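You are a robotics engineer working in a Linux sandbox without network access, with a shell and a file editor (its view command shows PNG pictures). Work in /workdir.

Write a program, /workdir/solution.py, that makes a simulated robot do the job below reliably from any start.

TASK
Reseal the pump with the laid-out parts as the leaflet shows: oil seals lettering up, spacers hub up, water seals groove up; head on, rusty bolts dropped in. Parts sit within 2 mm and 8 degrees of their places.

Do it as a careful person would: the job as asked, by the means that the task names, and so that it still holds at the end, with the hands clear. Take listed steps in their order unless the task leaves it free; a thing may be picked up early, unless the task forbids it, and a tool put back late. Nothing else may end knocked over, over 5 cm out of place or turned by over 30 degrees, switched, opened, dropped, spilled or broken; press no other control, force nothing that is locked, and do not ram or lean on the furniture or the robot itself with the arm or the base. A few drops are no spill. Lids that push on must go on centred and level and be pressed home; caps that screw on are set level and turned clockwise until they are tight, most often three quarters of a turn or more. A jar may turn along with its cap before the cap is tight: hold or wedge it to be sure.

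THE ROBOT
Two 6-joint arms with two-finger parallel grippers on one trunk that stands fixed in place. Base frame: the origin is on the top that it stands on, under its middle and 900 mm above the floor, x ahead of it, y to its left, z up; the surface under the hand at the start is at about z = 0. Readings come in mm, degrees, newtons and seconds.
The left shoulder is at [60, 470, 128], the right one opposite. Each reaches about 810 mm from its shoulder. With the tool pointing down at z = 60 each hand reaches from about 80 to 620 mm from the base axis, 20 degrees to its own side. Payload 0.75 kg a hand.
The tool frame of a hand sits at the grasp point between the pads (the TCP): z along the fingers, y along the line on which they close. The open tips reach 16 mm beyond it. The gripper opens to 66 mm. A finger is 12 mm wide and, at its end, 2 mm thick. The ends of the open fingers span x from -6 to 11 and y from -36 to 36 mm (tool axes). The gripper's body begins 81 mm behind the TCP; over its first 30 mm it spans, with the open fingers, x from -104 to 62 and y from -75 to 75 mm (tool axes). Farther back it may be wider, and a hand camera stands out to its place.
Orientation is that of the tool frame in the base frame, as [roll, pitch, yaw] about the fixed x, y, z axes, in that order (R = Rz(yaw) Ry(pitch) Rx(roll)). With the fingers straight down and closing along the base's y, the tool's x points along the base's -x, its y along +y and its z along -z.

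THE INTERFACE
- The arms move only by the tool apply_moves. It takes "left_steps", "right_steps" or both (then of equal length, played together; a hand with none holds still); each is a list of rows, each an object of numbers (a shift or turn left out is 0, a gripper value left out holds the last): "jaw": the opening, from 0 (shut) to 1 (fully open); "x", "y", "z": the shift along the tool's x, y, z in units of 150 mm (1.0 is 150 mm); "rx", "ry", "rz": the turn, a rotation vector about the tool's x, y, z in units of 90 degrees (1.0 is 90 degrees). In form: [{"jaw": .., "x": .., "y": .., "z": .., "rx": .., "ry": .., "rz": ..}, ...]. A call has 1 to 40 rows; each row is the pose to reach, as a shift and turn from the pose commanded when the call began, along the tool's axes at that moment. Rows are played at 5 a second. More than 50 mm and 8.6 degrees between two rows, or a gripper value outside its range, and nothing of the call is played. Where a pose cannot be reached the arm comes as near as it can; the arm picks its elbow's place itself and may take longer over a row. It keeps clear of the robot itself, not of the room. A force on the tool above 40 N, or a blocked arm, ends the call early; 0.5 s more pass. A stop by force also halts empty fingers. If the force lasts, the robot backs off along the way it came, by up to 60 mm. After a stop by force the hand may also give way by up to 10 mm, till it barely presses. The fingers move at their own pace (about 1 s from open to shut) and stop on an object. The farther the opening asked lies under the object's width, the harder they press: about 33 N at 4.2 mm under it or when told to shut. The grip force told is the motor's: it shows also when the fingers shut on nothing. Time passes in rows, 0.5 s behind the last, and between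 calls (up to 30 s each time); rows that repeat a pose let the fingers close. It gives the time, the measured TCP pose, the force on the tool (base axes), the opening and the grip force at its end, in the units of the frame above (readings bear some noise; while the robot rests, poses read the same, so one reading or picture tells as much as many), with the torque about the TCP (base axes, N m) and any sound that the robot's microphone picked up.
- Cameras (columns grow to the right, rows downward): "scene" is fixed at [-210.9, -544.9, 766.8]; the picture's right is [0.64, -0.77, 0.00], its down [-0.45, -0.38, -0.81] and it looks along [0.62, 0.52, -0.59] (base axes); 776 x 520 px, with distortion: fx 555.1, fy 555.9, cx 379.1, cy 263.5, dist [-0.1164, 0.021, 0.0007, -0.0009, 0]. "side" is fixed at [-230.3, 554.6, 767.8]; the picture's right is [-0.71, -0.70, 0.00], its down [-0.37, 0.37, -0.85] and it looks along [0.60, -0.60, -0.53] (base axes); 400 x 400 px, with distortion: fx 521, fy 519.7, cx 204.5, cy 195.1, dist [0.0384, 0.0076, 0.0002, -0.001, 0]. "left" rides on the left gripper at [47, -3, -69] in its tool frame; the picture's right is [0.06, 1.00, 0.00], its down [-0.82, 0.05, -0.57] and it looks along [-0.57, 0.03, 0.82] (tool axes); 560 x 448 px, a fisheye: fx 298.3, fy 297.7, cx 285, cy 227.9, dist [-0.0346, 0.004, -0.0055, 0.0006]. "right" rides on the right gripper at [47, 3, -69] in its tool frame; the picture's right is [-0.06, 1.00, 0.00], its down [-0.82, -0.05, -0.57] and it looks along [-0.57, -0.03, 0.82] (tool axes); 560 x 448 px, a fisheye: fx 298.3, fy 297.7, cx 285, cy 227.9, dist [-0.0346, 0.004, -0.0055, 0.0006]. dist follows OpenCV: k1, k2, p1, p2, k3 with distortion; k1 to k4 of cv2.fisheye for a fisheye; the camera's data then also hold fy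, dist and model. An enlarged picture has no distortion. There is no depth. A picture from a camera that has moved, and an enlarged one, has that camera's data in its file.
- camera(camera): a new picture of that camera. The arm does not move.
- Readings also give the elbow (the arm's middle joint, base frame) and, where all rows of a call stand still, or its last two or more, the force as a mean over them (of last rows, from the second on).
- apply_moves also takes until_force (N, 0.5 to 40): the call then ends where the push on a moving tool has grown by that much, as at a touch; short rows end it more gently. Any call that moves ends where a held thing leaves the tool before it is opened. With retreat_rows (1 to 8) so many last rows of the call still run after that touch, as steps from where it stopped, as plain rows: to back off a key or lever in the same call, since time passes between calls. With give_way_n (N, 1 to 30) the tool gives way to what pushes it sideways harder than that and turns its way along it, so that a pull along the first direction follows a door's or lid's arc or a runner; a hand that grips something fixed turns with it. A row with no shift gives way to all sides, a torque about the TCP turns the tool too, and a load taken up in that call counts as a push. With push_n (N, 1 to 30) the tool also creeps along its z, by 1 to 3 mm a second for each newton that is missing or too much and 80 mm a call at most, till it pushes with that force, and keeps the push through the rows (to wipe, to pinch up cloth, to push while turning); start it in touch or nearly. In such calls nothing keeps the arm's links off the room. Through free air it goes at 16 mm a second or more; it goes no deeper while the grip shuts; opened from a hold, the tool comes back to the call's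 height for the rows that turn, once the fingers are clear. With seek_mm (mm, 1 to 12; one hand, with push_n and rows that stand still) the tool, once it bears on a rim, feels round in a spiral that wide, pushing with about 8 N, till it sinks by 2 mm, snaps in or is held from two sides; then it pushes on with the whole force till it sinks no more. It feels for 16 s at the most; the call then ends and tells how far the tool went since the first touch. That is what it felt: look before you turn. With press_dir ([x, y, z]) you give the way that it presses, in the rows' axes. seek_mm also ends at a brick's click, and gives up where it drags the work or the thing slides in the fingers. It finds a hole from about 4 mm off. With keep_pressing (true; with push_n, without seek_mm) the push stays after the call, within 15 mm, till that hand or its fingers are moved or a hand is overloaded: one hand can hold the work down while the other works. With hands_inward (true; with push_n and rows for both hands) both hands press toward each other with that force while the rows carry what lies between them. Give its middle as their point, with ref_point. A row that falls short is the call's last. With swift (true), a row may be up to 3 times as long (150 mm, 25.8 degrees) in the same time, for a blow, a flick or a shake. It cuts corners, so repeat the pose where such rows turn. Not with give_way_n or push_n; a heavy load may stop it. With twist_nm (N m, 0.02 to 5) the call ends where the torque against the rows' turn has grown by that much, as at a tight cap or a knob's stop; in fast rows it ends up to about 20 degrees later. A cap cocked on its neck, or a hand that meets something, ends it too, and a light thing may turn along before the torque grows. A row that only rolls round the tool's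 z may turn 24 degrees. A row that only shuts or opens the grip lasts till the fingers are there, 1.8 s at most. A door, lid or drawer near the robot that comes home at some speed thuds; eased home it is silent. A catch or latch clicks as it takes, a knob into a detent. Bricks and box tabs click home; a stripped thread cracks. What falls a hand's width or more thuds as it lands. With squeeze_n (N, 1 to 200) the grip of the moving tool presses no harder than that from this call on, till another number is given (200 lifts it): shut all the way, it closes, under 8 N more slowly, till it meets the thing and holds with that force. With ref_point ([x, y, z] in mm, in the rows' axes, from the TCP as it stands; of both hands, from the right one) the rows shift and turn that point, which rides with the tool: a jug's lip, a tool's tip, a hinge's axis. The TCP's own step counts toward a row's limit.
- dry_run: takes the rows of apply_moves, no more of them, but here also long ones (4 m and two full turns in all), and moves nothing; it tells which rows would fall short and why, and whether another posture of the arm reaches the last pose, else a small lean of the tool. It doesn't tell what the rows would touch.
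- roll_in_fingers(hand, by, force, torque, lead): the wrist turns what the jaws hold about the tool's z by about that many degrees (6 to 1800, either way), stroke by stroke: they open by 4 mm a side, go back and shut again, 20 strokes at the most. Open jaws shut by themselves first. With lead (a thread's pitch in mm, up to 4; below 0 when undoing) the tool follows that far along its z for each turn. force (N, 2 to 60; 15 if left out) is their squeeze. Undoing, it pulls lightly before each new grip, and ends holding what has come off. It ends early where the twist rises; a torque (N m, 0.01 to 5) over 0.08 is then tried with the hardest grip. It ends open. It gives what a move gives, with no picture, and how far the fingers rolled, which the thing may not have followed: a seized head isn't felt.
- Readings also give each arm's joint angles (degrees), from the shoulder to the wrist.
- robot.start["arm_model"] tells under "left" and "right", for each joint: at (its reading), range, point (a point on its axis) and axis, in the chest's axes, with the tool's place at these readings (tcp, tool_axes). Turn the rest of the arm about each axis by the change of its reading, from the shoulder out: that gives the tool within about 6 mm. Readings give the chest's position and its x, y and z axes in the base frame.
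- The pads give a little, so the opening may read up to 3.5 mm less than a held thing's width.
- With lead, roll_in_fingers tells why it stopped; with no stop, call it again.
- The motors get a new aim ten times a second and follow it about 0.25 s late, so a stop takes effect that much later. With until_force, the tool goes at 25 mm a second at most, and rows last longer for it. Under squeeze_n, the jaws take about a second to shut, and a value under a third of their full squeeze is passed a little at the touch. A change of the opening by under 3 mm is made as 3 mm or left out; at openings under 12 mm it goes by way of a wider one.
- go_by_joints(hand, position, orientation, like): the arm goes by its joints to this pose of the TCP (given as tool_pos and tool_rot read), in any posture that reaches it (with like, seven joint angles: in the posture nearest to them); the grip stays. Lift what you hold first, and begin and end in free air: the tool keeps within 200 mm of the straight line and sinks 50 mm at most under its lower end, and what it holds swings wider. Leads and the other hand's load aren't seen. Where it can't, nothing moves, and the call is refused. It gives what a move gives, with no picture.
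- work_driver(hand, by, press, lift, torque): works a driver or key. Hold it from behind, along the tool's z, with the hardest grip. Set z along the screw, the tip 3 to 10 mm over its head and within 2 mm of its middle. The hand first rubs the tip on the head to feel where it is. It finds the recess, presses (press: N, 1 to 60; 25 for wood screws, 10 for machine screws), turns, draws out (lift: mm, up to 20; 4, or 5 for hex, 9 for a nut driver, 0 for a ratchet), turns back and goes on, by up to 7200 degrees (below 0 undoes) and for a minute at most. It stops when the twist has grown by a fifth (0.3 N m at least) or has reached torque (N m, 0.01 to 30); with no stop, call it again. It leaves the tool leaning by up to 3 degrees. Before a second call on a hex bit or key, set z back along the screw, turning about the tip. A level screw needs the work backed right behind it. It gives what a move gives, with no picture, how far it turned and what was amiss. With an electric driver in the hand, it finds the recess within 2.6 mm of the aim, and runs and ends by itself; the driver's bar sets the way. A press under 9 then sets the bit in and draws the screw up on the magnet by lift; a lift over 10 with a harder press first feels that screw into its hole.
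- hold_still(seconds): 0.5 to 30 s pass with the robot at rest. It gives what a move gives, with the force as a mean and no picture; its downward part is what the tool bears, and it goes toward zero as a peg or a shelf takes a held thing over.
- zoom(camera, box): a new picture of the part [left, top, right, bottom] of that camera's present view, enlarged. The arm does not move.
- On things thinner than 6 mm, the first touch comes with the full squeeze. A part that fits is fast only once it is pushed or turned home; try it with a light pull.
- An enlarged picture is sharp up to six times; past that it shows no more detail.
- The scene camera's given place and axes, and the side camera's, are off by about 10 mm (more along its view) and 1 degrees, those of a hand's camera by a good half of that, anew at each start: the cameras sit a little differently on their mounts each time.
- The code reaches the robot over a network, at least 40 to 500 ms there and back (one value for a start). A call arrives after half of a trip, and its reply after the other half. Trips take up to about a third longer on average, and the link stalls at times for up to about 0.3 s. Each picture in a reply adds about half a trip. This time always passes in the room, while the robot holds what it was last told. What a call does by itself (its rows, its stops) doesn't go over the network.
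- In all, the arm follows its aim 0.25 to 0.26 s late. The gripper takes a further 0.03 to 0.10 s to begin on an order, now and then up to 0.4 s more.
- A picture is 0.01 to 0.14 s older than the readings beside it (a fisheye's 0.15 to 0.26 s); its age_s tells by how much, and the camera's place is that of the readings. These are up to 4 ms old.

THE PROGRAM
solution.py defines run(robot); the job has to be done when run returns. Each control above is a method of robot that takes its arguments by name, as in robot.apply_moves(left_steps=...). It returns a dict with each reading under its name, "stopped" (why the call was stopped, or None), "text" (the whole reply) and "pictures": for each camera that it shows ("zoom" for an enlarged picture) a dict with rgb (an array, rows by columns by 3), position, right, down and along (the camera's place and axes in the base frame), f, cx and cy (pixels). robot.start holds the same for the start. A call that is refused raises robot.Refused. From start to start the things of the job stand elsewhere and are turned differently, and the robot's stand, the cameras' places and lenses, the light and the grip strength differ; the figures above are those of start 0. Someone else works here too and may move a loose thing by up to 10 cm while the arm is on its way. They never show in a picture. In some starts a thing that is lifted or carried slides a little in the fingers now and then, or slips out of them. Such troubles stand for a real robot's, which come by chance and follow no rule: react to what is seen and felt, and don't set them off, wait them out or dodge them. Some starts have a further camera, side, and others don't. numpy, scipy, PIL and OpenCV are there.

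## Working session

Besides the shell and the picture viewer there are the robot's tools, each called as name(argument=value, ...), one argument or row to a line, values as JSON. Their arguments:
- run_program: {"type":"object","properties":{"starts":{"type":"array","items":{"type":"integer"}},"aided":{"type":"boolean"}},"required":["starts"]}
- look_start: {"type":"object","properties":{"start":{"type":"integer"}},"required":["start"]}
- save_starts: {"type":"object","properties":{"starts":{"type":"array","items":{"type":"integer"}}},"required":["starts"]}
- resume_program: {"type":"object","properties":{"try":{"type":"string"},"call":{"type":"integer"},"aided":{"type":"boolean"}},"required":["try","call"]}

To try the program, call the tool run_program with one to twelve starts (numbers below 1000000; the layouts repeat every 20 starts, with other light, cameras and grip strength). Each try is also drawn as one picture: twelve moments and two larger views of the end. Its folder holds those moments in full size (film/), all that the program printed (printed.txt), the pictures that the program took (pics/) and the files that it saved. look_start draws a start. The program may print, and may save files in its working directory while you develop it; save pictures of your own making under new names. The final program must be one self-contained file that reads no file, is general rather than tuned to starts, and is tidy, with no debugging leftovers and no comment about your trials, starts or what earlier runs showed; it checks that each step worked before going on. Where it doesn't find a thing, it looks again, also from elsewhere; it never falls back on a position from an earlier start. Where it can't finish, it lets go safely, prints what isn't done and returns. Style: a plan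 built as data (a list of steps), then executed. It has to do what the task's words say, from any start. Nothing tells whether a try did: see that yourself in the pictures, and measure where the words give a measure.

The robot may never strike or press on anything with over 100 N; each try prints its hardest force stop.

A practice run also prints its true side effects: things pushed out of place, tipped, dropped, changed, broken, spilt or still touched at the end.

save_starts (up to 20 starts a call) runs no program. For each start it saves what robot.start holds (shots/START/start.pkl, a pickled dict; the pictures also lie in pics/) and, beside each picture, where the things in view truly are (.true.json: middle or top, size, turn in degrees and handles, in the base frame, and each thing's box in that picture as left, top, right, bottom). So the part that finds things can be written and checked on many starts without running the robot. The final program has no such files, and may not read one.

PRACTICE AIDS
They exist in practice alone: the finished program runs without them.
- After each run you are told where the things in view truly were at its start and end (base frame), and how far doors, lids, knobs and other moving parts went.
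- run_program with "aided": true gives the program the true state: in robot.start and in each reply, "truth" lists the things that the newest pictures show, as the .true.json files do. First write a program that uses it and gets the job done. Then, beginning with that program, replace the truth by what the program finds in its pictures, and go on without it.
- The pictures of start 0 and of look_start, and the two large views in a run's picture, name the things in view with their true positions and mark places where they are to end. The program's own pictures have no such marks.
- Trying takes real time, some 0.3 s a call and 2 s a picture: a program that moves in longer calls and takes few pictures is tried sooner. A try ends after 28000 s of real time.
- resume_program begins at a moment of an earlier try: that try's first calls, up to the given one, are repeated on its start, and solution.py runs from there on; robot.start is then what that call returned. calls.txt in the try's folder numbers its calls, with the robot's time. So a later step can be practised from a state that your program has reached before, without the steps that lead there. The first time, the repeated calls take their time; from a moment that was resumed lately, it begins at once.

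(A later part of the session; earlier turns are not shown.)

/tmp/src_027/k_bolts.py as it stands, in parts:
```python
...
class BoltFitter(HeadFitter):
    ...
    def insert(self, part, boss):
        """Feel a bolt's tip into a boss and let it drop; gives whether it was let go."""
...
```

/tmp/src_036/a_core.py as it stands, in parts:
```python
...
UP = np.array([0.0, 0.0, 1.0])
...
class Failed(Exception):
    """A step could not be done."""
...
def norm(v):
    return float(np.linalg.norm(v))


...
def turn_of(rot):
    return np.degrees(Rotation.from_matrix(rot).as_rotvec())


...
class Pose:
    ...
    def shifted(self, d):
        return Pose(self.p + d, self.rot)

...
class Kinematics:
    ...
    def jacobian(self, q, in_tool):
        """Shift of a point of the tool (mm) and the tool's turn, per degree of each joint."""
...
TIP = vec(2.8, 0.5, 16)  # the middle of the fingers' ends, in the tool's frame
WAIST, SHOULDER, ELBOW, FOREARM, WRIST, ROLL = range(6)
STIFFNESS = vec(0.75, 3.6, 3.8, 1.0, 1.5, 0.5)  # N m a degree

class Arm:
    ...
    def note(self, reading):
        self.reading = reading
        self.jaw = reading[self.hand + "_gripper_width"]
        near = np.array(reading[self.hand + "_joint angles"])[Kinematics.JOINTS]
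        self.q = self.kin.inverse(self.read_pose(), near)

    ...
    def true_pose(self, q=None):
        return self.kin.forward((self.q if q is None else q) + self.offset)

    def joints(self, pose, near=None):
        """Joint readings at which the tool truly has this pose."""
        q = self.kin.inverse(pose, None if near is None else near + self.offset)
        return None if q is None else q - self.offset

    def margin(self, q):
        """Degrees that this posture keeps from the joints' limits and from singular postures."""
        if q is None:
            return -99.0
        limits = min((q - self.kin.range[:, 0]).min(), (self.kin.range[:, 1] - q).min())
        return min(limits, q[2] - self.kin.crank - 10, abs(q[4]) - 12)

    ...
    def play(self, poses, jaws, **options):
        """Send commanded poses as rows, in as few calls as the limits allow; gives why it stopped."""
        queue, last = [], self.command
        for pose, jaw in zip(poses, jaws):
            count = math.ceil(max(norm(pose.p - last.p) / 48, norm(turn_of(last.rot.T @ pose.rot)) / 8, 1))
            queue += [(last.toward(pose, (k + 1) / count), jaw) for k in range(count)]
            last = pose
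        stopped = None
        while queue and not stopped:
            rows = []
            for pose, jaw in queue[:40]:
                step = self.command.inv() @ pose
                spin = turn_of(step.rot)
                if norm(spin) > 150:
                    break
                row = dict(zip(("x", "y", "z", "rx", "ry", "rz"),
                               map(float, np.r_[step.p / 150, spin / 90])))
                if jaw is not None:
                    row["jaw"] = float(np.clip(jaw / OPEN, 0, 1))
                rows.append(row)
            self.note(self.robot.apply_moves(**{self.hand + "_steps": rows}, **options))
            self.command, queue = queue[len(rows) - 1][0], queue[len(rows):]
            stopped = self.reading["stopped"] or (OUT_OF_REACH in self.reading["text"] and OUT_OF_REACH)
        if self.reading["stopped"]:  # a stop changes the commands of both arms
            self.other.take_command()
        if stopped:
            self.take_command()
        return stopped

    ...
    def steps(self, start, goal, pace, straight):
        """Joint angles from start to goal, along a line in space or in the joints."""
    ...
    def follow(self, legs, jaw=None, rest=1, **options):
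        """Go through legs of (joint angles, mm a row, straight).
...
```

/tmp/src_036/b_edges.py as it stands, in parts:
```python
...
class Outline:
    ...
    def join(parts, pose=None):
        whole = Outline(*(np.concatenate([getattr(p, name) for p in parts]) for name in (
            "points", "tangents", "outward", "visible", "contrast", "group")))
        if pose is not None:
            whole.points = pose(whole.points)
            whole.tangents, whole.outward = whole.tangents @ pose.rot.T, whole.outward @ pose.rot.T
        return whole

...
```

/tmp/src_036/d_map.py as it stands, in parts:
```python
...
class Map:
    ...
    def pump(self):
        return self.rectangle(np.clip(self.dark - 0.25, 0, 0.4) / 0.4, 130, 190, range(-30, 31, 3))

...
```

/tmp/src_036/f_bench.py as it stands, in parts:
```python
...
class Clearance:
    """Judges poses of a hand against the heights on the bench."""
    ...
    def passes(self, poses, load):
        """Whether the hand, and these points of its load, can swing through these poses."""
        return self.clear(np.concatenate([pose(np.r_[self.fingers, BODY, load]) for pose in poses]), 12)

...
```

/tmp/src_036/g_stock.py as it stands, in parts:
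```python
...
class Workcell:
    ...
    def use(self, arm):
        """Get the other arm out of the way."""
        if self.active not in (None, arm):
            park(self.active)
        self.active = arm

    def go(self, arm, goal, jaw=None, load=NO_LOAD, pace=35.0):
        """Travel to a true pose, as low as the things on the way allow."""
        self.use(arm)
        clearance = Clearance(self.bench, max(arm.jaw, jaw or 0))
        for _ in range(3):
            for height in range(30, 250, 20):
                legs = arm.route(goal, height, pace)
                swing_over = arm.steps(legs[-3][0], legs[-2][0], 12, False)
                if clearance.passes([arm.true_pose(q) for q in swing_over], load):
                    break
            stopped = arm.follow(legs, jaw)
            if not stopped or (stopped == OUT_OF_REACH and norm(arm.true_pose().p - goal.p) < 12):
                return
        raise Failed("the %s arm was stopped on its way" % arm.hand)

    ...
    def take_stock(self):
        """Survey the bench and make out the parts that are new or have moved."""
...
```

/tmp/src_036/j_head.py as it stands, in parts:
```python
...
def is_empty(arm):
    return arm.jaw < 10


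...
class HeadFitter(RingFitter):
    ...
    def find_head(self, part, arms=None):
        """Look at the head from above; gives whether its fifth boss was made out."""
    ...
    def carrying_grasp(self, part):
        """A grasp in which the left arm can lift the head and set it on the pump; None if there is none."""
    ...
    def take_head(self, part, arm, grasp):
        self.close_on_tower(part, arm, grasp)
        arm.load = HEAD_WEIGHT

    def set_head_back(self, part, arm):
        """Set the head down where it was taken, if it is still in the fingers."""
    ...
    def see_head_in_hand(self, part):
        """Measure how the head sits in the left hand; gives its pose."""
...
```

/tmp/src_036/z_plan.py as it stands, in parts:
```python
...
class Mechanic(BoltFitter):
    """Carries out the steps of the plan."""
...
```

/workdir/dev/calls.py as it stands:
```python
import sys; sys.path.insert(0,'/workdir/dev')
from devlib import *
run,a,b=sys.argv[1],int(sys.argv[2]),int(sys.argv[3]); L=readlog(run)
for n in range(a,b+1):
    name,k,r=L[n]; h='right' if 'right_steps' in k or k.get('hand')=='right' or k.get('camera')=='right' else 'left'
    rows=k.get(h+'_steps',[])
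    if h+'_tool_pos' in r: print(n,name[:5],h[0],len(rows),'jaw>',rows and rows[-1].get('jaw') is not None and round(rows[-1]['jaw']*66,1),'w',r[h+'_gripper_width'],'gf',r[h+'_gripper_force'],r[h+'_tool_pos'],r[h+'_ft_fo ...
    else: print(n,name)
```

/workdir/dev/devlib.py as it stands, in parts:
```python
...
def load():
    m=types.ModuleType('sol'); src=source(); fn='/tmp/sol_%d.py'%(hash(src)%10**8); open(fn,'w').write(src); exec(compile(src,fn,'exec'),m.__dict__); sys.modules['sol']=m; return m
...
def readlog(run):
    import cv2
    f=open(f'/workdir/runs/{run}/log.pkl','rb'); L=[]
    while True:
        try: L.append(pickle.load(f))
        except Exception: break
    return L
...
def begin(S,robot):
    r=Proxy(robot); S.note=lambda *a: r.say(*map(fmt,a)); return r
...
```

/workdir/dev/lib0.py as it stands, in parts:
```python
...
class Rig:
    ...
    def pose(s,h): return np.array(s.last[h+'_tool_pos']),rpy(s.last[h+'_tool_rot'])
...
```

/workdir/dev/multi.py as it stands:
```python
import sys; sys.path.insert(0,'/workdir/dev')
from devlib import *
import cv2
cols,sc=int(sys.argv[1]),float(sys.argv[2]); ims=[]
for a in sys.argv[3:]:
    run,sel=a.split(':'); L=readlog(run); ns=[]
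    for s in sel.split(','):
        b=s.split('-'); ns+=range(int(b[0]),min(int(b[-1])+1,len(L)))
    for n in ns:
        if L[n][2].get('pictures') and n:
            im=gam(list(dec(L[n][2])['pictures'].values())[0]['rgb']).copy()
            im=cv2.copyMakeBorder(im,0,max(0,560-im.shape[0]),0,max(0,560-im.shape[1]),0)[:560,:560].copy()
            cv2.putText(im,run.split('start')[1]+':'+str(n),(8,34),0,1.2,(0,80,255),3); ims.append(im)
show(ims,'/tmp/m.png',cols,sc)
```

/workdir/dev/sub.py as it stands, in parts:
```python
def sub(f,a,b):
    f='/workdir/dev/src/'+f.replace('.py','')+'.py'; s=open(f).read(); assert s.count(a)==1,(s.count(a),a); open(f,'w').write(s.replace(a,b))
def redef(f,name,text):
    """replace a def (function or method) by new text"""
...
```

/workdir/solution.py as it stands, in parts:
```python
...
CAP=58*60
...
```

```bash
cd /workdir; cat dev/src/c_parts.py | sed -n '1,160p'; grep -n "def see_held_head" -A22 dev/src/e_see.py; grep -n "def see_head" -A26 dev/src/e_see.py
```

```text
# ---------------------------------------------------------------- the parts' shapes

PLUNGER_RADIUS = 5.95
PLUNGER_STOP = 14.0  # how far a plunger that is pushed in stands out of the pump
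PLUNGERS = vec((0, -30, 14.5), (0, 0, 21.5), (0, 30, 18))
HOLES = vec((22, -54, 0), (22, 54, 0), (-22, -54, 0), (-22, 54, 0), (-22, 0, 0))
HOLE_RADIUS = 3.0
BOSS_HEIGHT, BOSS_RADIUS, BOSS_BORE = 24.0, 6.1, 3.4
PLATE_HEIGHT = 5.0
HEAD_HEIGHT = 58.0
BOLT_LENGTH = 37.0  # from the middle of its head
STANDING_HEIGHT = 10.0  # of a bolt's head above its boss when its tip is on the pump's top

# Rings as stacked tubes: the outer wall and the bore, each from (radius, z) up to (radius, z).
TUBES = {
    "oil seal": vec([[(10.0, 0.1), (10.0, 4.55)], [(6.0, 0.0), (5.92, 4.35)]]),
    "water seal": vec([[(9.8, 0.0), (10.5, 5.3)], [(6.3, 0.0), (5.96, 4.8)]]),
    "spacer": vec([[(12.9, 0.1), (12.95, 2.9)], [(6.5, 0.0), (6.65, 2.7)]],
                  [[(9.25, 2.95), (9.2, 8.1)], [(7.85, 2.95), (7.92, 8.1)]]),
}
TUBES.update({"upturned " + shape: tubes[:, :, ::-1] * (1, -1) + (0, tubes[..., 1].max())
              for shape, tubes in TUBES.items()})
GROOVE = vec((9.58, 5.3), (7.42, 5.2))


def radial(points):
    return np.hypot(points[..., 0], points[..., 1])


def hidden_by(tubes, points, eye):
    """Which points are hidden from an eye above by upright tubes round the origin."""
    hidden = np.zeros(len(points), bool)
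    for foot, top in tubes.transpose(0, 2, 1, 3):
        for (outer, z), (inner, _) in np.linspace(foot, top, 9):
            r = radial(at_level(points, eye, z))
            hidden |= (z > points[:, 2] + 0.6) & (r < outer - 0.05) & (r > inner + 0.05)
    return hidden


def ring_outline(shape, pose, picture, feet=True, plunger=None, count=48):
    """A ring's rims; group 0 is its contour, 1 its bore's contour, 2 the creases, 3 the groove.

    A dark ring's foot is lost in its own shadow where it lies on something. A plunger, given by its
    top, hides what lies behind it.
    """
    eye, tubes = pose.inv()(picture.camera.p), TUBES[shape]
    dark = int(shape.endswith("seal"))
    facing = spokes(count) @ eye
    parts = []
    for level, tube in enumerate(tubes):
        for hole, wall in enumerate(tube):
            flare = (wall[1, 0] - wall[0, 0]) / (wall[1, 1] - wall[0, 1])
            wall_seen = (facing > wall[0, 0] + flare * eye[2]) != hole
            for top, (radius, z) in enumerate(wall):
                rim = circle(z * UP, radius, count, hole)
                contour = (wall_seen != top) & (level == 0)
                rim.visible = (wall_seen | (top == 1)) & ~hidden_by(tubes, rim.points, eye)
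                if dark:
                    rim.visible &= contour & (feet or top == 1)
                rim.contrast, rim.group = contour * dark, np.where(contour, hole, 2)
                parts.append(rim)
    if shape == "water seal":
        parts += [circle(z * UP, radius, count, hole, contrast=1, group=3) for hole, (radius, z) in enumerate(GROOVE)]
    whole = Outline.join(parts, pose)
    if plunger is not None:
        for z in plunger[2] - np.arange(0, 22, 1.5):
            behind = radial(at_level(whole.points, picture.camera.p, z) - plunger) < PLUNGER_RADIUS + 0.7
            whole.visible = whole.visible & ~(behind & (z > whole.points[:, 2] - 1.5))
    return whole


def tube_flanks(radius, foot, top, eye, count, **options):
    """The two straight sides of an upright cylinder round the origin."""
    toward = unit(eye * [1, 1, 0])
    near = min(radius / max(radial(eye), 1e-6), 1.0)
    sides = [near * toward + k * math.sqrt(1 - near ** 2) * np.cross(UP, toward) for k in (1, -1)]
    return [segment(radius * s + foot * UP, radius * s + top * UP, s, count, visible=near < 0.8, **options)
            for s in sides]


def tube_end(radius, z, way, eye, count, **options):
    """The part of a cylinder's end, facing up (way 1) or down, that lies on its contour."""
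    rim = circle(z * UP, radius, count, **options)
    rim.visible = (spokes(count) @ eye > radius) != (way * (eye[2] - z) > 0)
    return rim


def bolt_outline(pose, picture):
    """A bolt's contour; group 0 is its shank, 1 its head, 2 its tip, 3 the last of its shank."""
    eye = pose.inv()(picture.camera.p)
    shank = (tube_flanks(3.0, -14, -4, eye, 6, contrast=1) + tube_flanks(2.8, -25, -14, eye, 7, contrast=1)
             + tube_flanks(2.8, 1 - BOLT_LENGTH, -25, eye, 8, contrast=1, group=3)
             + [tube_end(2.55, 0.2 - BOLT_LENGTH, -1, eye, 36, contrast=1, group=2)])
    head = tube_flanks(5.0, -2.8, 2.5, eye, 6, contrast=1, group=1)
    ends = [tube_end(4.7, 2.95, 1, eye, 32, contrast=1, group=1), tube_end(4.95, -3, -1, eye, 32, contrast=1, group=1)]
    for part in shank:
        part.visible = part.visible & (radial(at_level(part.points, eye, -3)) > (5.5 if eye[2] > -3 else 0))
    ends[1].visible &= np.abs(ends[1].points @ np.cross(UP, unit(eye * [1, 1, 0]))) > 3.4
    return Outline.join(shank + head + ends, pose)


def boss_outline(pose, picture):
    return Outline.join([circle(0 * UP, BOSS_BORE, 36, contrast=1), circle(0 * UP, BOSS_RADIUS, 36, group=1)], pose)


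def filled_boss_outline(height, pose, picture):
    """The near side of a boss, and a bolt in it whose head is at this height above it."""
    eye = pose.inv()(picture.camera.p)
    rim, neck = circle(0 * UP, BOSS_RADIUS, 48), tube_end(4.95, height, -1, eye, 32, contrast=1)
    rim.visible = spokes(48) @ eye > 0.2 * radial(eye)
    parts = ([rim, neck, tube_end(4.7, height + 5.95, 1, eye, 32, contrast=1)] + tube_flanks(6.5, -9, -1, eye, 6)
             + tube_flanks(5.0, height + 0.2, height + 5.5, eye, 6, contrast=1))
    if height:
        neck.visible &= np.abs(neck.points @ np.cross(UP, unit(eye * [1, 1, 0]))) > 3.4
        parts += tube_flanks(3.0, 1, height - 5, eye, 6, contrast=1) + [tube_end(BOSS_BORE, 0, -1, eye, 24, contrast=1)]
    return Outline.join(parts, pose)


def plunger_outline(pose, picture, length=10.0):
    """The face, the chamfer's foot and the flanks of a plunger."""
    eye = pose.inv()(picture.camera.p)
    parts = [circle(0 * UP, 5.16, 36), circle(-0.8 * UP, PLUNGER_RADIUS, 36, group=1)]
    if length > 2:
        parts += tube_flanks(PLUNGER_RADIUS, -length, -1, eye, 10, group=2)
    return Outline.join(parts, pose)


def pump_outline(pose, picture, plungers=PLUNGERS):
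    """The pump's bolt holes (groups 0 to 4) and the faces of its plungers."""
    return Outline.join([circle(hole, HOLE_RADIUS, 24, contrast=1, group=k) for k, hole in enumerate(HOLES)]
                        + [circle(top, 5.16, 24, group=5) for top in plungers], pose)


def gap_to_head(points, boss_height=BOSS_HEIGHT):
    """How far points in the head's frame lie outside its towers, its pipe and its bosses."""
    x, y, z = np.moveaxis(points, -1, 0)
    tower = np.hypot(x, np.minimum(np.abs(y), np.abs(np.abs(y) - 30)))
    boss = np.min([radial(points - hole) for hole in HOLES], 0)
    gaps = [np.maximum(tower - radius, z - top) for radius, top in ((16, 19), (13, 46), (11, HEAD_HEIGHT))]
    gaps += [np.maximum(np.hypot(x, z - 38) - 11, np.abs(y) - 67), np.maximum(boss - 6.5, z - boss_height - 0.5)]
    return np.min(gaps, 0)


def behind_head(points, eye):
    """Which points of the head its upper parts hide from an eye above."""
    return np.any([(gap_to_head(at_level(points, eye, z)) < 0) & (z > points[:, 2] + 0.5) for z in range(6, 60, 3)], 0)


def head_outline(pose, picture):
    """The holes of the head's bosses (groups 0 to 4), the bosses' rims (5) and its plate's contour (6)."""
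    eye = pose.inv()(picture.camera.p)
    parts = [circle(hole + BOSS_HEIGHT * UP, BOSS_BORE, 24, contrast=1, group=k) for k, hole in enumerate(HOLES)]
    parts += [circle(hole + BOSS_HEIGHT * UP, BOSS_RADIUS, 24, group=5) for hole in HOLES]
    for out, reach, half in ((EX, 29, 60), (-EX, 29, 60), (EY, 66, 23), (-EY, 66, 23)):
        middle = reach * out + (0 if eye @ out > reach else PLATE_HEIGHT) * UP
        along = half * np.cross(UP, out)
        parts.append(segment(middle - along, middle + along, out, int(half / 1.5), group=6))
    whole = Outline.join(parts)
    whole.visible = ~behind_head(whole.points, eye)
    return Outline.join([whole], pose)
114:def see_held_head(picture, hold):
115-    """The head between the fingers: it can slide down and swivel about the line on which they close."""
116-    rough, fits = picture.tool @ hold, []
117-    for slid in (1, 5, 9, 13, 17, -3):
118-        fits.append(Fit([picture], head_outline, rough.shifted(-slid * UP), (1, 1.5, 2, 2, 1, 1.5), rough.rot,
119-                        (14, 10, 8, 6, 4, 3), 1, 0.04))
120-        if fits[-1].share > 0.68:
121-            break
122-    return max(fits, key=lambda fit: fit.share)
123-
124-
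125-def see_pump(pictures, rough, reach):
126-    roughs = [Pose(rough.p, rot_z(d) @ rough.rot) for d in range(-4, 5, 2)]
127-    start, _ = best_match(pictures[-1], pump_outline, roughs, reach, 2)
128-    return Fit(pictures, pump_outline, start, (3, 3, 3, 0.2, 0.2, 2), reaches=(10, 8, 6, 4, 3), least=0.03)
129-
130-
131-def see_held_ring(picture, shape, hold, plunger=None):
132-    """A ring between the fingers: it can slide along them and swivel about the line on which they close."""
133-    tool, yellow = picture.tool, float(shape.endswith("spacer"))
134-    squash = max(0.0, 1 - (picture.jaw + 0.3) / 21) if shape.endswith("water seal") else 0.0
135-
136-    def outline(pose, picture):
106:def see_head(picture, rough, reach, turns=range(-6, 7, 2)):
107-    """The standing head, and how clearly its fifth boss tells which way round it is."""
108-    start, _ = best_match(picture, head_outline, [Pose(rough.p, rot_z(d) @ rough.rot) for d in turns], reach, 2, yellow=1)
109-    fits = [Fit([picture], head_outline, Pose(start.p, rot_z(back) @ start.rot), (3, 3, 2, 0.3, 0.3, 3),
110-                reaches=(8, 6, 4, 3), yellow=1, least=0.04) for back in (0, 180)]
111-    return max(fits, key=lambda fit: fit.evidence(4)), abs(fits[0].evidence(4) - fits[1].evidence(4))
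112-
113-
114-def see_held_head(picture, hold):
115-    """The head between the fingers: it can slide down and swivel about the line on which they close."""
116-    rough, fits = picture.tool @ hold, []
117-    for slid in (1, 5, 9, 13, 17, -3):
118-        fits.append(Fit([picture], head_outline, rough.shifted(-slid * UP), (1, 1.5, 2, 2, 1, 1.5), rough.rot,
119-                        (14, 10, 8, 6, 4, 3), 1, 0.04))
120-        if fits[-1].share > 0.68:
121-            break
122-    return max(fits, key=lambda fit: fit.share)
123-
124-
125-def see_pump(pictures, rough, reach):
126-    roughs = [Pose(rough.p, rot_z(d) @ rough.rot) for d in range(-4, 5, 2)]
127-    start, _ = best_match(pictures[-1], pump_outline, roughs, reach, 2)
128-    return Fit(pictures, pump_outline, start, (3, 3, 3, 0.2, 0.2, 2), reaches=(10, 8, 6, 4, 3), least=0.03)
129-
130-
131-def see_held_ring(picture, shape, hold, plunger=None):
132-    """A ring between the fingers: it can slide along them and swivel about the line on which they close."""
```

```bash
cd /workdir; python dev/calls.py 036_start56 488 497 | cut -c1-200; cat > /tmp/a56.py <<'E'
import sys; sys.path.insert(0,'/workdir/dev')
from devlib import *
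L=readlog('036_start56')
for n in (493,567,642):
    print([l for l in L[n][2]['text'].split('\n') if not l.startswith(('right','chest'))])
for x in L[493][1]['left_steps'][:14]: print({k:round(v*(150 if k in 'xyz' else 90),1) for k,v in x.items()})
print(L[492][2]['text'][:420])
for run,n in (('036_start62',432),('036_start67',388),('036_start35',409)):
    L=readlog(run); print(run,len(L[n][1]['left_steps']),L[n-1][2]['left_joint angles'],L[n-1][2]['left_tool_rot'])
    for x in L[n][1]['left_steps'][:12]: print({k:round(v*(150 if k in 'xyz' else 90),1) for k,v in x.items()})
E
python /tmp/a56.py;  python dev/multi.py 3 0.8 036_start56:487,556,560 && echo ok
```

```text
488 apply l 19 jaw> 44.0 w 43.9 gf 0.0 [131.8, 41.9, 83.8] [2.3, -8.7, -3.1]  []
489 apply l 5 jaw> False w 43.9 gf 0.1 [130.7, 45.0, 59.4] [-0.4, -0.1, 4.9]  []
490 apply l 4 jaw> False w 43.9 gf 0.2 [130.1, 46.1, 52.2] [-0.2, -0.1, 3.8]  []
491 apply l 2 jaw> False w 43.9 gf 0.1 [130.1, 45.6, 52.0] [1.7, -9.8, -0.7]  []
492 apply l 2 jaw> 0.0 w 25.5 gf 22.2 [130.7, 46.0, 52.1] [1.5, -2.2, 0.1]  []
493 apply l 40 jaw> False w 0.0 gf 17.3 [131.0, 40.9, 126.2] [-0.5, -0.8, 0.2] stopped in row 7 (left hand): the held thing left the tool;  []
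494 go_by r 0 jaw> [] w 66.0 gf 0.0 [261.6, -420.0, 239.1] [-3.8, -0.1, -4.1]  []
495 go_by l 0 jaw> [] w 0.0 gf 17.1 [131.6, 38.3, 133.5] [-0.3, -0.8, -6.9]  []
496 apply l 39 jaw> False w 0.0 gf 18.2 [390.1, 205.7, 185.7] [0.0, -1.0, 4.7]  []
497 apply l 2 jaw> False w 0.0 gf 16.8 [388.9, 206.7, 185.6] [-4.6, 3.9, -5.6]  []
['time: 925.9', 'left_tool_pos: [131.0, 40.9, 126.2]', 'left_tool_rot: [-176.9, 10.1, 122.4]', 'left_ft_force: [-0.5, -0.8, 0.2]', 'left_wrist_torque: [-0.06, 0.09, 0.02]', 'left_gripper_width: 0.0', 'left_gripper_force: 17.3', 'left_joint angles: [81.1, 10.3, 0.0, 97.1, -1.3, 62.1, 23.7]', 'left_elbow: [77.2, 358.9, 412.1]', "left joints allow a turn about the tool's z of: [200.0, -150.0]", 'stops so far: 6, the hardest at 40 N', 'stopped in row 7 (left hand): the held thing left the tool; the commanded pose is now the measured one']
['time: 1081.6', 'left_tool_pos: [129.2, 38.2, 127.4]', 'left_tool_rot: [-177.2, 10.0, 120.8]', 'left_ft_force: [0.0, -1.9, 1.0]', 'left_wrist_torque: [0.21, 0.11, 0.04]', 'left_gripper_width: 0.0', 'left_gripper_force: 17.1', 'left_joint angles: [81.4, 10.8, 0.0, 96.2, -1.3, 62.7, 22.4]', 'left_elbow: [76.8, 357.0, 412.0]', "left joints allow a turn about the tool's z of: [190.0, -150.0]", 'stops so far: 6, the hardest at 40 N', 'stopped in row 7 (left hand): the held thing left the tool; the commanded pose is now the measured one']
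['time: 1239.4', 'left_tool_pos: [130.3, 32.6, 126.0]', 'left_tool_rot: [-177.2, 10.0, 119.2]', 'left_ft_force: [0.0, -0.4, 0.0]', 'left_wrist_torque: [-0.12, 0.09, 0.02]', 'left_gripper_width: 0.0', 'left_gripper_force: 11.0', 'left_joint angles: [81.2, 11.9, 0.0, 94.9, -0.9, 62.9, 20.4]', 'left_elbow: [77.9, 351.0, 408.9]', "left joints allow a turn about the tool's z of: [190.0, -150.0]", 'stops so far: 6, the hardest at 40 N', 'stopped in row 7 (left hand): the held thing left the tool; the commanded pose is now the measured one']
{'x': -13.9, 'y': -5.3, 'z': -27.0, 'rx': 1.5, 'ry': -3.6, 'rz': -0.1}
{'x': -14.1, 'y': -5.4, 'z': -29.7, 'rx': 1.6, 'ry': -3.6, 'rz': -0.1}
{'x': -14.2, 'y': -5.5, 'z': -32.4, 'rx': 1.6, 'ry': -3.6, 'rz': -0.1}
{'x': -15.4, 'y': -5.7, 'z': -48.6, 'rx': 1.6, 'ry': -3.6, 'rz': -0.0}
{'x': -16.6, 'y': -5.9, 'z': -64.8, 'rx': 1.6, 'ry': -3.6, 'rz': 0.0}
{'x': -17.7, 'y': -6.1, 'z': -81.0, 'rx': 1.6, 'ry': -3.6, 'rz': 0.0}
{'x': -18.8, 'y': -6.3, 'z': -97.2, 'rx': 1.6, 'ry': -3.6, 'rz': 0.1}
{'x': -19.9, 'y': -6.4, 'z': -113.3, 'rx': 1.6, 'ry': -3.6, 'rz': 0.1}
{'x': -21.0, 'y': -6.6, 'z': -129.5, 'rx': 1.6, 'ry': -3.6, 'rz': 0.1}
{'x': -22.1, 'y': -6.7, 'z': -145.6, 'rx': 1.6, 'ry': -3.6, 'rz': 0.2}
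{'x': -23.1, 'y': -6.9, 'z': -161.8, 'rx': 1.6, 'ry': -3.6, 'rz': 0.2}
{'x': -28.2, 'y': 4.8, 'z': -145.2, 'rx': 0.2, 'ry': -1.6, 'rz': -5.0}
{'x': -31.6, 'y': 14.8, 'z': -144.9, 'rx': -0.2, 'ry': -1.4, 'rz': -9.9}
{'x': -34.7, 'y': 24.9, 'z': -144.7, 'rx': -0.5, 'ry': -1.3, 'rz': -14.9}
time: 923.5
left_tool_pos: [130.7, 46.0, 52.1]
left_tool_rot: [-178.1, 7.4, 122.1]
left_ft_force: [1.5, -2.2, 0.1]
left_mean force: [1.1, -3.15, -0.35]
left_wrist_torque: [-0.05, -0.01, 0.01]
left_gripper_width: 25.5
left_gripper_force: 22.2
left_joint angles: [81.1, 16.6, 0.0, 103.0, -1.5, 52.9, 23.8]
left_elbow: [81.9, 329.2, 398.1]
right_tool_pos: [261.6, -420.0, 239.1]
right_tool_rot: [177.9, -0.6, -167.9]
right_
036_start62 40 [72.9, 16.0, 0.0, 105.0, 0.7, 55.2, -29.6] [178.6, 3.7, 78.0]
{'x': -10.9, 'y': 5.9, 'z': -25.6, 'rx': -1.8, 'ry': -3.2, 'rz': 0.1}
{'x': -10.9, 'y': 6.0, 'z': -28.3, 'rx': -1.9, 'ry': -3.2, 'rz': 0.1}
{'x': -10.9, 'y': 6.0, 'z': -31.0, 'rx': -1.9, 'ry': -3.2, 'rz': 0.0}
{'x': -11.2, 'y': 6.3, 'z': -47.2, 'rx': -1.9, 'ry': -3.2, 'rz': -0.1}
{'x': -11.6, 'y': 6.5, 'z': -63.5, 'rx': -2.0, 'ry': -3.2, 'rz': -0.2}
{'x': -11.9, 'y': 6.7, 'z': -79.7, 'rx': -2.0, 'ry': -3.1, 'rz': -0.3}
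{'x': -12.1, 'y': 6.9, 'z': -95.9, 'rx': -2.1, 'ry': -3.1, 'rz': -0.5}
{'x': -12.4, 'y': 7.1, 'z': -112.0, 'rx': -2.1, 'ry': -3.1, 'rz': -0.6}
{'x': -12.6, 'y': 7.3, 'z': -128.2, 'rx': -2.2, 'ry': -3.1, 'rz': -0.7}
{'x': -12.8, 'y': 7.5, 'z': -144.4, 'rx': -2.2, 'ry': -3.1, 'rz': -0.9}
{'x': -13.0, 'y': 7.6, 'z': -160.5, 'rx': -2.2, 'ry': -3.0, 'rz': -1.0}
{'x': -10.4, 'y': 15.8, 'z': -145.3, 'rx': -1.4, 'ry': -1.0, 'rz': -6.1}
036_start67 30 [77.7, 18.7, 0.0, 100.0, -4.7, 54.6, 41.3] [-178.8, 7.6, 141.2]
{'x': -12.3, 'y': -7.7, 'z': -28.0, 'rx': 2.5, 'ry': -3.0, 'rz': -0.0}
{'x': -12.4, 'y': -7.7, 'z': -30.7, 'rx': 2.5, 'ry': -3.0, 'rz': 0.0}
{'x': -12.6, 'y': -7.7, 'z': -33.4, 'rx': 2.5, 'ry': -2.9, 'rz': -0.0}
{'x': -14.0, 'y': -7.4, 'z': -49.7, 'rx': 2.5, 'ry': -2.9, 'rz': -0.1}
{'x': -15.5, 'y': -7.1, 'z': -66.1, 'rx': 2.5, 'ry': -2.9, 'rz': -0.1}
{'x': -17.0, 'y': -6.6, 'z': -82.4, 'rx': 2.5, 'ry': -3.0, 'rz': -0.2}
{'x': -18.5, 'y': -6.2, 'z': -98.7, 'rx': 2.4, 'ry': -3.0, 'rz': -0.2}
{'x': -20.0, 'y': -5.8, 'z': -115.0, 'rx': 2.4, 'ry': -3.0, 'rz': -0.3}
{'x': -21.4, 'y': -5.3, 'z': -131.3, 'rx': 2.4, 'ry': -3.0, 'rz': -0.3}
{'x': -22.8, 'y': -4.8, 'z': -147.6, 'rx': 2.4, 'ry': -3.0, 'rz': -0.4}
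{'x': -24.2, 'y': -4.4, 'z': -163.9, 'rx': 2.3, 'ry': -3.0, 'rz': -0.4}
{'x': -29.9, 'y': 14.8, 'z': -155.5, 'rx': 1.3, 'ry': -1.9, 'rz': 2.8}
036_start35 40 [71.7, 16.5, 0.0, 104.3, 2.7, 55.8, -43.4] [179.4, 4.0, 66.4]
{'x': -9.5, 'y': 7.6, 'z': -27.4, 'rx': -2.4, 'ry': -2.5, 'rz': 0.1}
{'x': -9.5, 'y': 7.6, 'z': -31.5, 'rx': -2.5, 'ry': -2.5, 'rz': 0.2}
{'x': -10.1, 'y': 7.4, 'z': -47.9, 'rx': -2.5, 'ry': -2.4, 'rz': 0.1}
{'x': -10.7, 'y': 7.1, 'z': -64.2, 'rx': -2.5, 'ry': -2.4, 'rz': 0.1}
{'x': -11.3, 'y': 6.8, 'z': -80.6, 'rx': -2.5, 'ry': -2.4, 'rz': 0.0}
{'x': -11.9, 'y': 6.5, 'z': -97.0, 'rx': -2.5, 'ry': -2.4, 'rz': -0.0}
{'x': -12.4, 'y': 6.2, 'z': -113.3, 'rx': -2.5, 'ry': -2.4, 'rz': -0.0}
{'x': -13.0, 'y': 5.8, 'z': -129.6, 'rx': -2.5, 'ry': -2.4, 'rz': -0.1}
{'x': -13.5, 'y': 5.5, 'z': -146.0, 'rx': -2.6, 'ry': -2.4, 'rz': -0.1}
{'x': -14.0, 'y': 5.1, 'z': -162.3, 'rx': -2.6, 'ry': -2.4, 'rz': -0.2}
{'x': -9.8, 'y': 12.6, 'z': -147.2, 'rx': -1.3, 'ry': -0.6, 'rz': -5.4}
{'x': -5.7, 'y': 17.3, 'z': -147.4, 'rx': -1.4, 'ry': -0.4, 'rz': -10.3}
ok
```

```bash
cd /workdir; cat dev/sub.py; cat > /tmp/e1.py <<'E'
import sys; sys.path.insert(0,'/workdir/dev')
from sub import *
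redef('a_core.py','route','''    def climb(self, pose, height, near=None):
        """Postures that bring the fingertips from a pose to a height: straight up, and on by the shoulder if need be."""
        wanted = rise = max(0.0, height - pose(TIP)[2])
        while rise > 5 and self.margin(self.joints(pose.shifted(rise * UP))) < 0:
            rise -= 5
        q = self.joints(pose.shifted(rise * UP), near)
        return [q] if rise == wanted else [q, self.raised(q, wanted - rise)]

    def route(self, goal, height, pace=35.0):
        """Legs that rise, swing over at this height of the fingertips, and come down to a true pose."""
        up, down = self.climb(self.true_pose(), height, self.q), self.climb(goal, height)[::-1]
        return ([(up[0], pace, True)] + [(q, pace, False) for q in up[1:] + down]
                + [(self.joints(goal), pace * 0.6, True)])
''')
redef('a_core.py','above','''    def raised(self, q, height):
        return q + np.eye(6)[SHOULDER] * height / self.kin.jacobian(q, TIP)[2, SHOULDER]

    def above(self, pose, height):
        """Joint angles from which the shoulder alone lowers the tool by this height to a pose."""
        return self.raised(self.joints(pose, self.q), height)
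''')
sub('g_stock.py','''        self.use(arm)
        clearance = Clearance(self.bench, max(arm.jaw, jaw or 0))
        for _ in range(3):
            for height in range(30, 250, 20):
                legs = arm.route(goal, height, pace)
                swing_over = arm.steps(legs[-3][0], legs[-2][0], 12, False)
                if clearance.passes([arm.true_pose(q) for q in swing_over], load):
                    break
            stopped = arm.follow(legs, jaw)
''','''        if arm.joints(goal) is None:
            raise Failed("%s is out of the %s arm's reach" % (np.round(goal.p), arm.hand))
        self.use(arm)
        clearance = Clearance(self.bench, max(arm.jaw, jaw or 0))
        for _ in range(3):
            for height in range(30, 270, 20):
                ends = arm.climb(arm.true_pose(), height, arm.q)[-1], arm.climb(goal, height)[-1]
                if clearance.passes([arm.true_pose(q) for q in arm.steps(*ends, 12, False)], load):
                    break
            if height >= 250: note("NO CLEAR WAY", arm.hand, arm.true_pose()(TIP), goal(TIP))
            stopped = arm.follow(arm.route(goal, height, pace), jaw)
''')
sub('a_core.py','''            count = math.ceil(max(norm(pose.p - last.p) / 48, norm(turn_of(last.rot.T @ pose.rot)) / 8, 1))
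''','''            way = pose.p - last.p
            count = math.ceil(max(norm(way) / 48, norm(turn_of(last.rot.T @ pose.rot)) / 8,
                                  abs(way[2]) / LOADED_PACE if self.load else 0, 1))
''')
sub('a_core.py','''STIFFNESS = ''','''LOADED_PACE = 6.0  # mm a row, up or down, at which a heavy load does not slide in the fingers
STIFFNESS = ''')
E
python /tmp/e1.py; grep -n "route(\|travel(" dev/src/*.py
```

```text
def sub(f,a,b):
    f='/workdir/dev/src/'+f.replace('.py','')+'.py'; s=open(f).read(); assert s.count(a)==1,(s.count(a),a); open(f,'w').write(s.replace(a,b))
def redef(f,name,text):
    """replace a def (function or method) by new text"""
    import re
    f='/workdir/dev/src/'+f.replace('.py','')+'.py'; L=open(f).read().split('\n')
    i=[k for k,l in enumerate(L) if re.match(r'\s*def %s\('%name,l)]; assert len(i)==1,(name,i); i=i[0]
    ind=len(L[i])-len(L[i].lstrip()); j=i+1
    while j<len(L) and (not L[j].strip() or len(L[j])-len(L[j].lstrip())>ind): j+=1
    while not L[j-1].strip(): j-=1
    open(f,'w').write('\n'.join(L[:i]+(text.strip('\n').split('\n') if text.strip() else [])+L[j+(not text.strip()):]))
dev/src/a_core.py:450:    def route(self, goal, height, pace=35.0):
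dev/src/a_core.py:456:    def travel(self, goal, height, **options):
dev/src/a_core.py:457:        return self.follow(self.route(goal, height), **options)
dev/src/a_core.py:688:    arm.travel(Pose((270, arm.side * 420, 240), attitude(-arm.side * 15)), 200)
dev/src/g_stock.py:49:            stopped = arm.follow(arm.route(goal, height, pace), jaw)
dev/src/g_stock.py:89:                    arm.travel(pose, 150)
```

```bash
cd /workdir; sed -n '80,120p' dev/devlib.py; cat > dev/exp13.py <<'E'
import sys; sys.path.insert(0,'/workdir/dev')
from devlib import *
import traceback
S=load()
from sol import *
note=lambda *a: S.note(*a)
def run(robot):
    t0=time.time(); r=begin(S,robot); r.deadline=t0+20*60; w=S.Mechanic(r); out=[]
    try:
        w.take_stock(); part=w.head
        for pace,level in ((6,33),(4,33),(6,37.5),(9,33),(13,33),(99,33)):
            S.LOADED_PACE,S.CARRYING_GRIP=6,level
            for _ in range(4):
                known=w.find_head(part); g=w.carrying_grasp(part) if known else None
                if g: break
                w.hop(part)
            S.LOADED_PACE=pace
            arm=w.left; w.take_head(part,arm,g); t=arm.reading['time']; h0=part.hold.p.copy(); f=arm.reading['left_gripper_force']
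            w.go(arm,w.pump.shifted(42*UP)@part.hold.inv(),load=part.hold(PLATE-8*UP),pace=18)
            res=[]
            if not is_empty(arm):
                w.see_head_in_hand(part); res.append('%.1f@%.0f'%((part.hold.p-h0)[2],arm.reading['time']-t))
                S.LOADED_PACE=5
                there=part.pose@part.hold.inv()
                w.go(arm,there.shifted(20*UP),load=part.hold(PLATE-20*UP),pace=18)
                if not is_empty(arm):
                    w.see_head_in_hand(part); res.append('%.1f@%.0f'%((part.hold.p-h0)[2],arm.reading['time']-t))
            note('TRIAL',pace,level,f,res,arm.jaw); out.append('%g/%g: %s'%(pace,level,' '.join(res) or 'LEFT'))
            w.set_head_back(part,arm)
    except TimeUp: note('TIME CAP')
    except Exception: note(traceback.format_exc())
    print('grip %.0f'%f,' | '.join(out))
E
cp dev/exp13.py solution.py; python -c "
import sys; sys.path.insert(0,'/workdir'); import solution"
```

```text
    if im is None:
        im=gam(p.rgb,g).copy()
        if sc!=1: im=cv2.resize(im,None,fx=sc,fy=sc,interpolation=cv2.INTER_CUBIC)
    for o in (outs if isinstance(outs,list) else [outs]):
        for u,v in zip(p.project(o.points),o.visible):
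            if v and np.abs(u).max()<3000: cv2.circle(im,tuple(np.int32(((u+0.5)*sc-0.5)*8).tolist()),8,col,-1,cv2.LINE_AA,3)
    return im
def commands(S,L,hand):
    """commanded pose after each call, None where unknown"""
    from scipy.spatial.transform import Rotation
    out=[]; c=None
    for name,k,r in L:
        if name=='go_by_joints' and k['hand']==hand: c=S.Pose(k['position'],Rotation.from_euler('xyz',k['orientation'],degrees=True).as_matrix())
        if name=='apply_moves' and hand+'_steps' in k and c is not None:
            w=k[hand+'_steps'][-1]; c=c@S.Pose(150*np.array([w[a] for a in 'xyz']),S.turn(90*np.array([w['r'+a] for a in 'xyz'])))
            if r['stopped'] or 'out of reach' in r['text']: c=None
        out.append(c)
    return out
def fmt(a):
    if isinstance(a,(float,np.floating)): return '%.2f'%a
    if isinstance(a,(list,tuple)): return '['+' '.join(map(fmt,a))+']'
    return str(a)
def begin(S,robot):
    r=Proxy(robot); S.note=lambda *a: r.say(*map(fmt,a)); return r
def checkpoint(w,r,tag):
    for a in w.arms: a.robot=None
    pickle.dump(w,open('ck_%s.pkl'%tag,'wb'))
    for a in w.arms: a.robot=r
    r.say('CHECKPOINT',tag)
def restore(S,r,run,tag):
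    w=pickle.load(open(f'/workdir/runs/{run}/ck_{tag}.pkl','rb'))
    for a in w.arms: a.robot=r
    savecal(w.arms,'cal.pkl')
    return w
def which():
    import re
    return int(re.search(r'start(\d+)',os.getcwd())[1])
```

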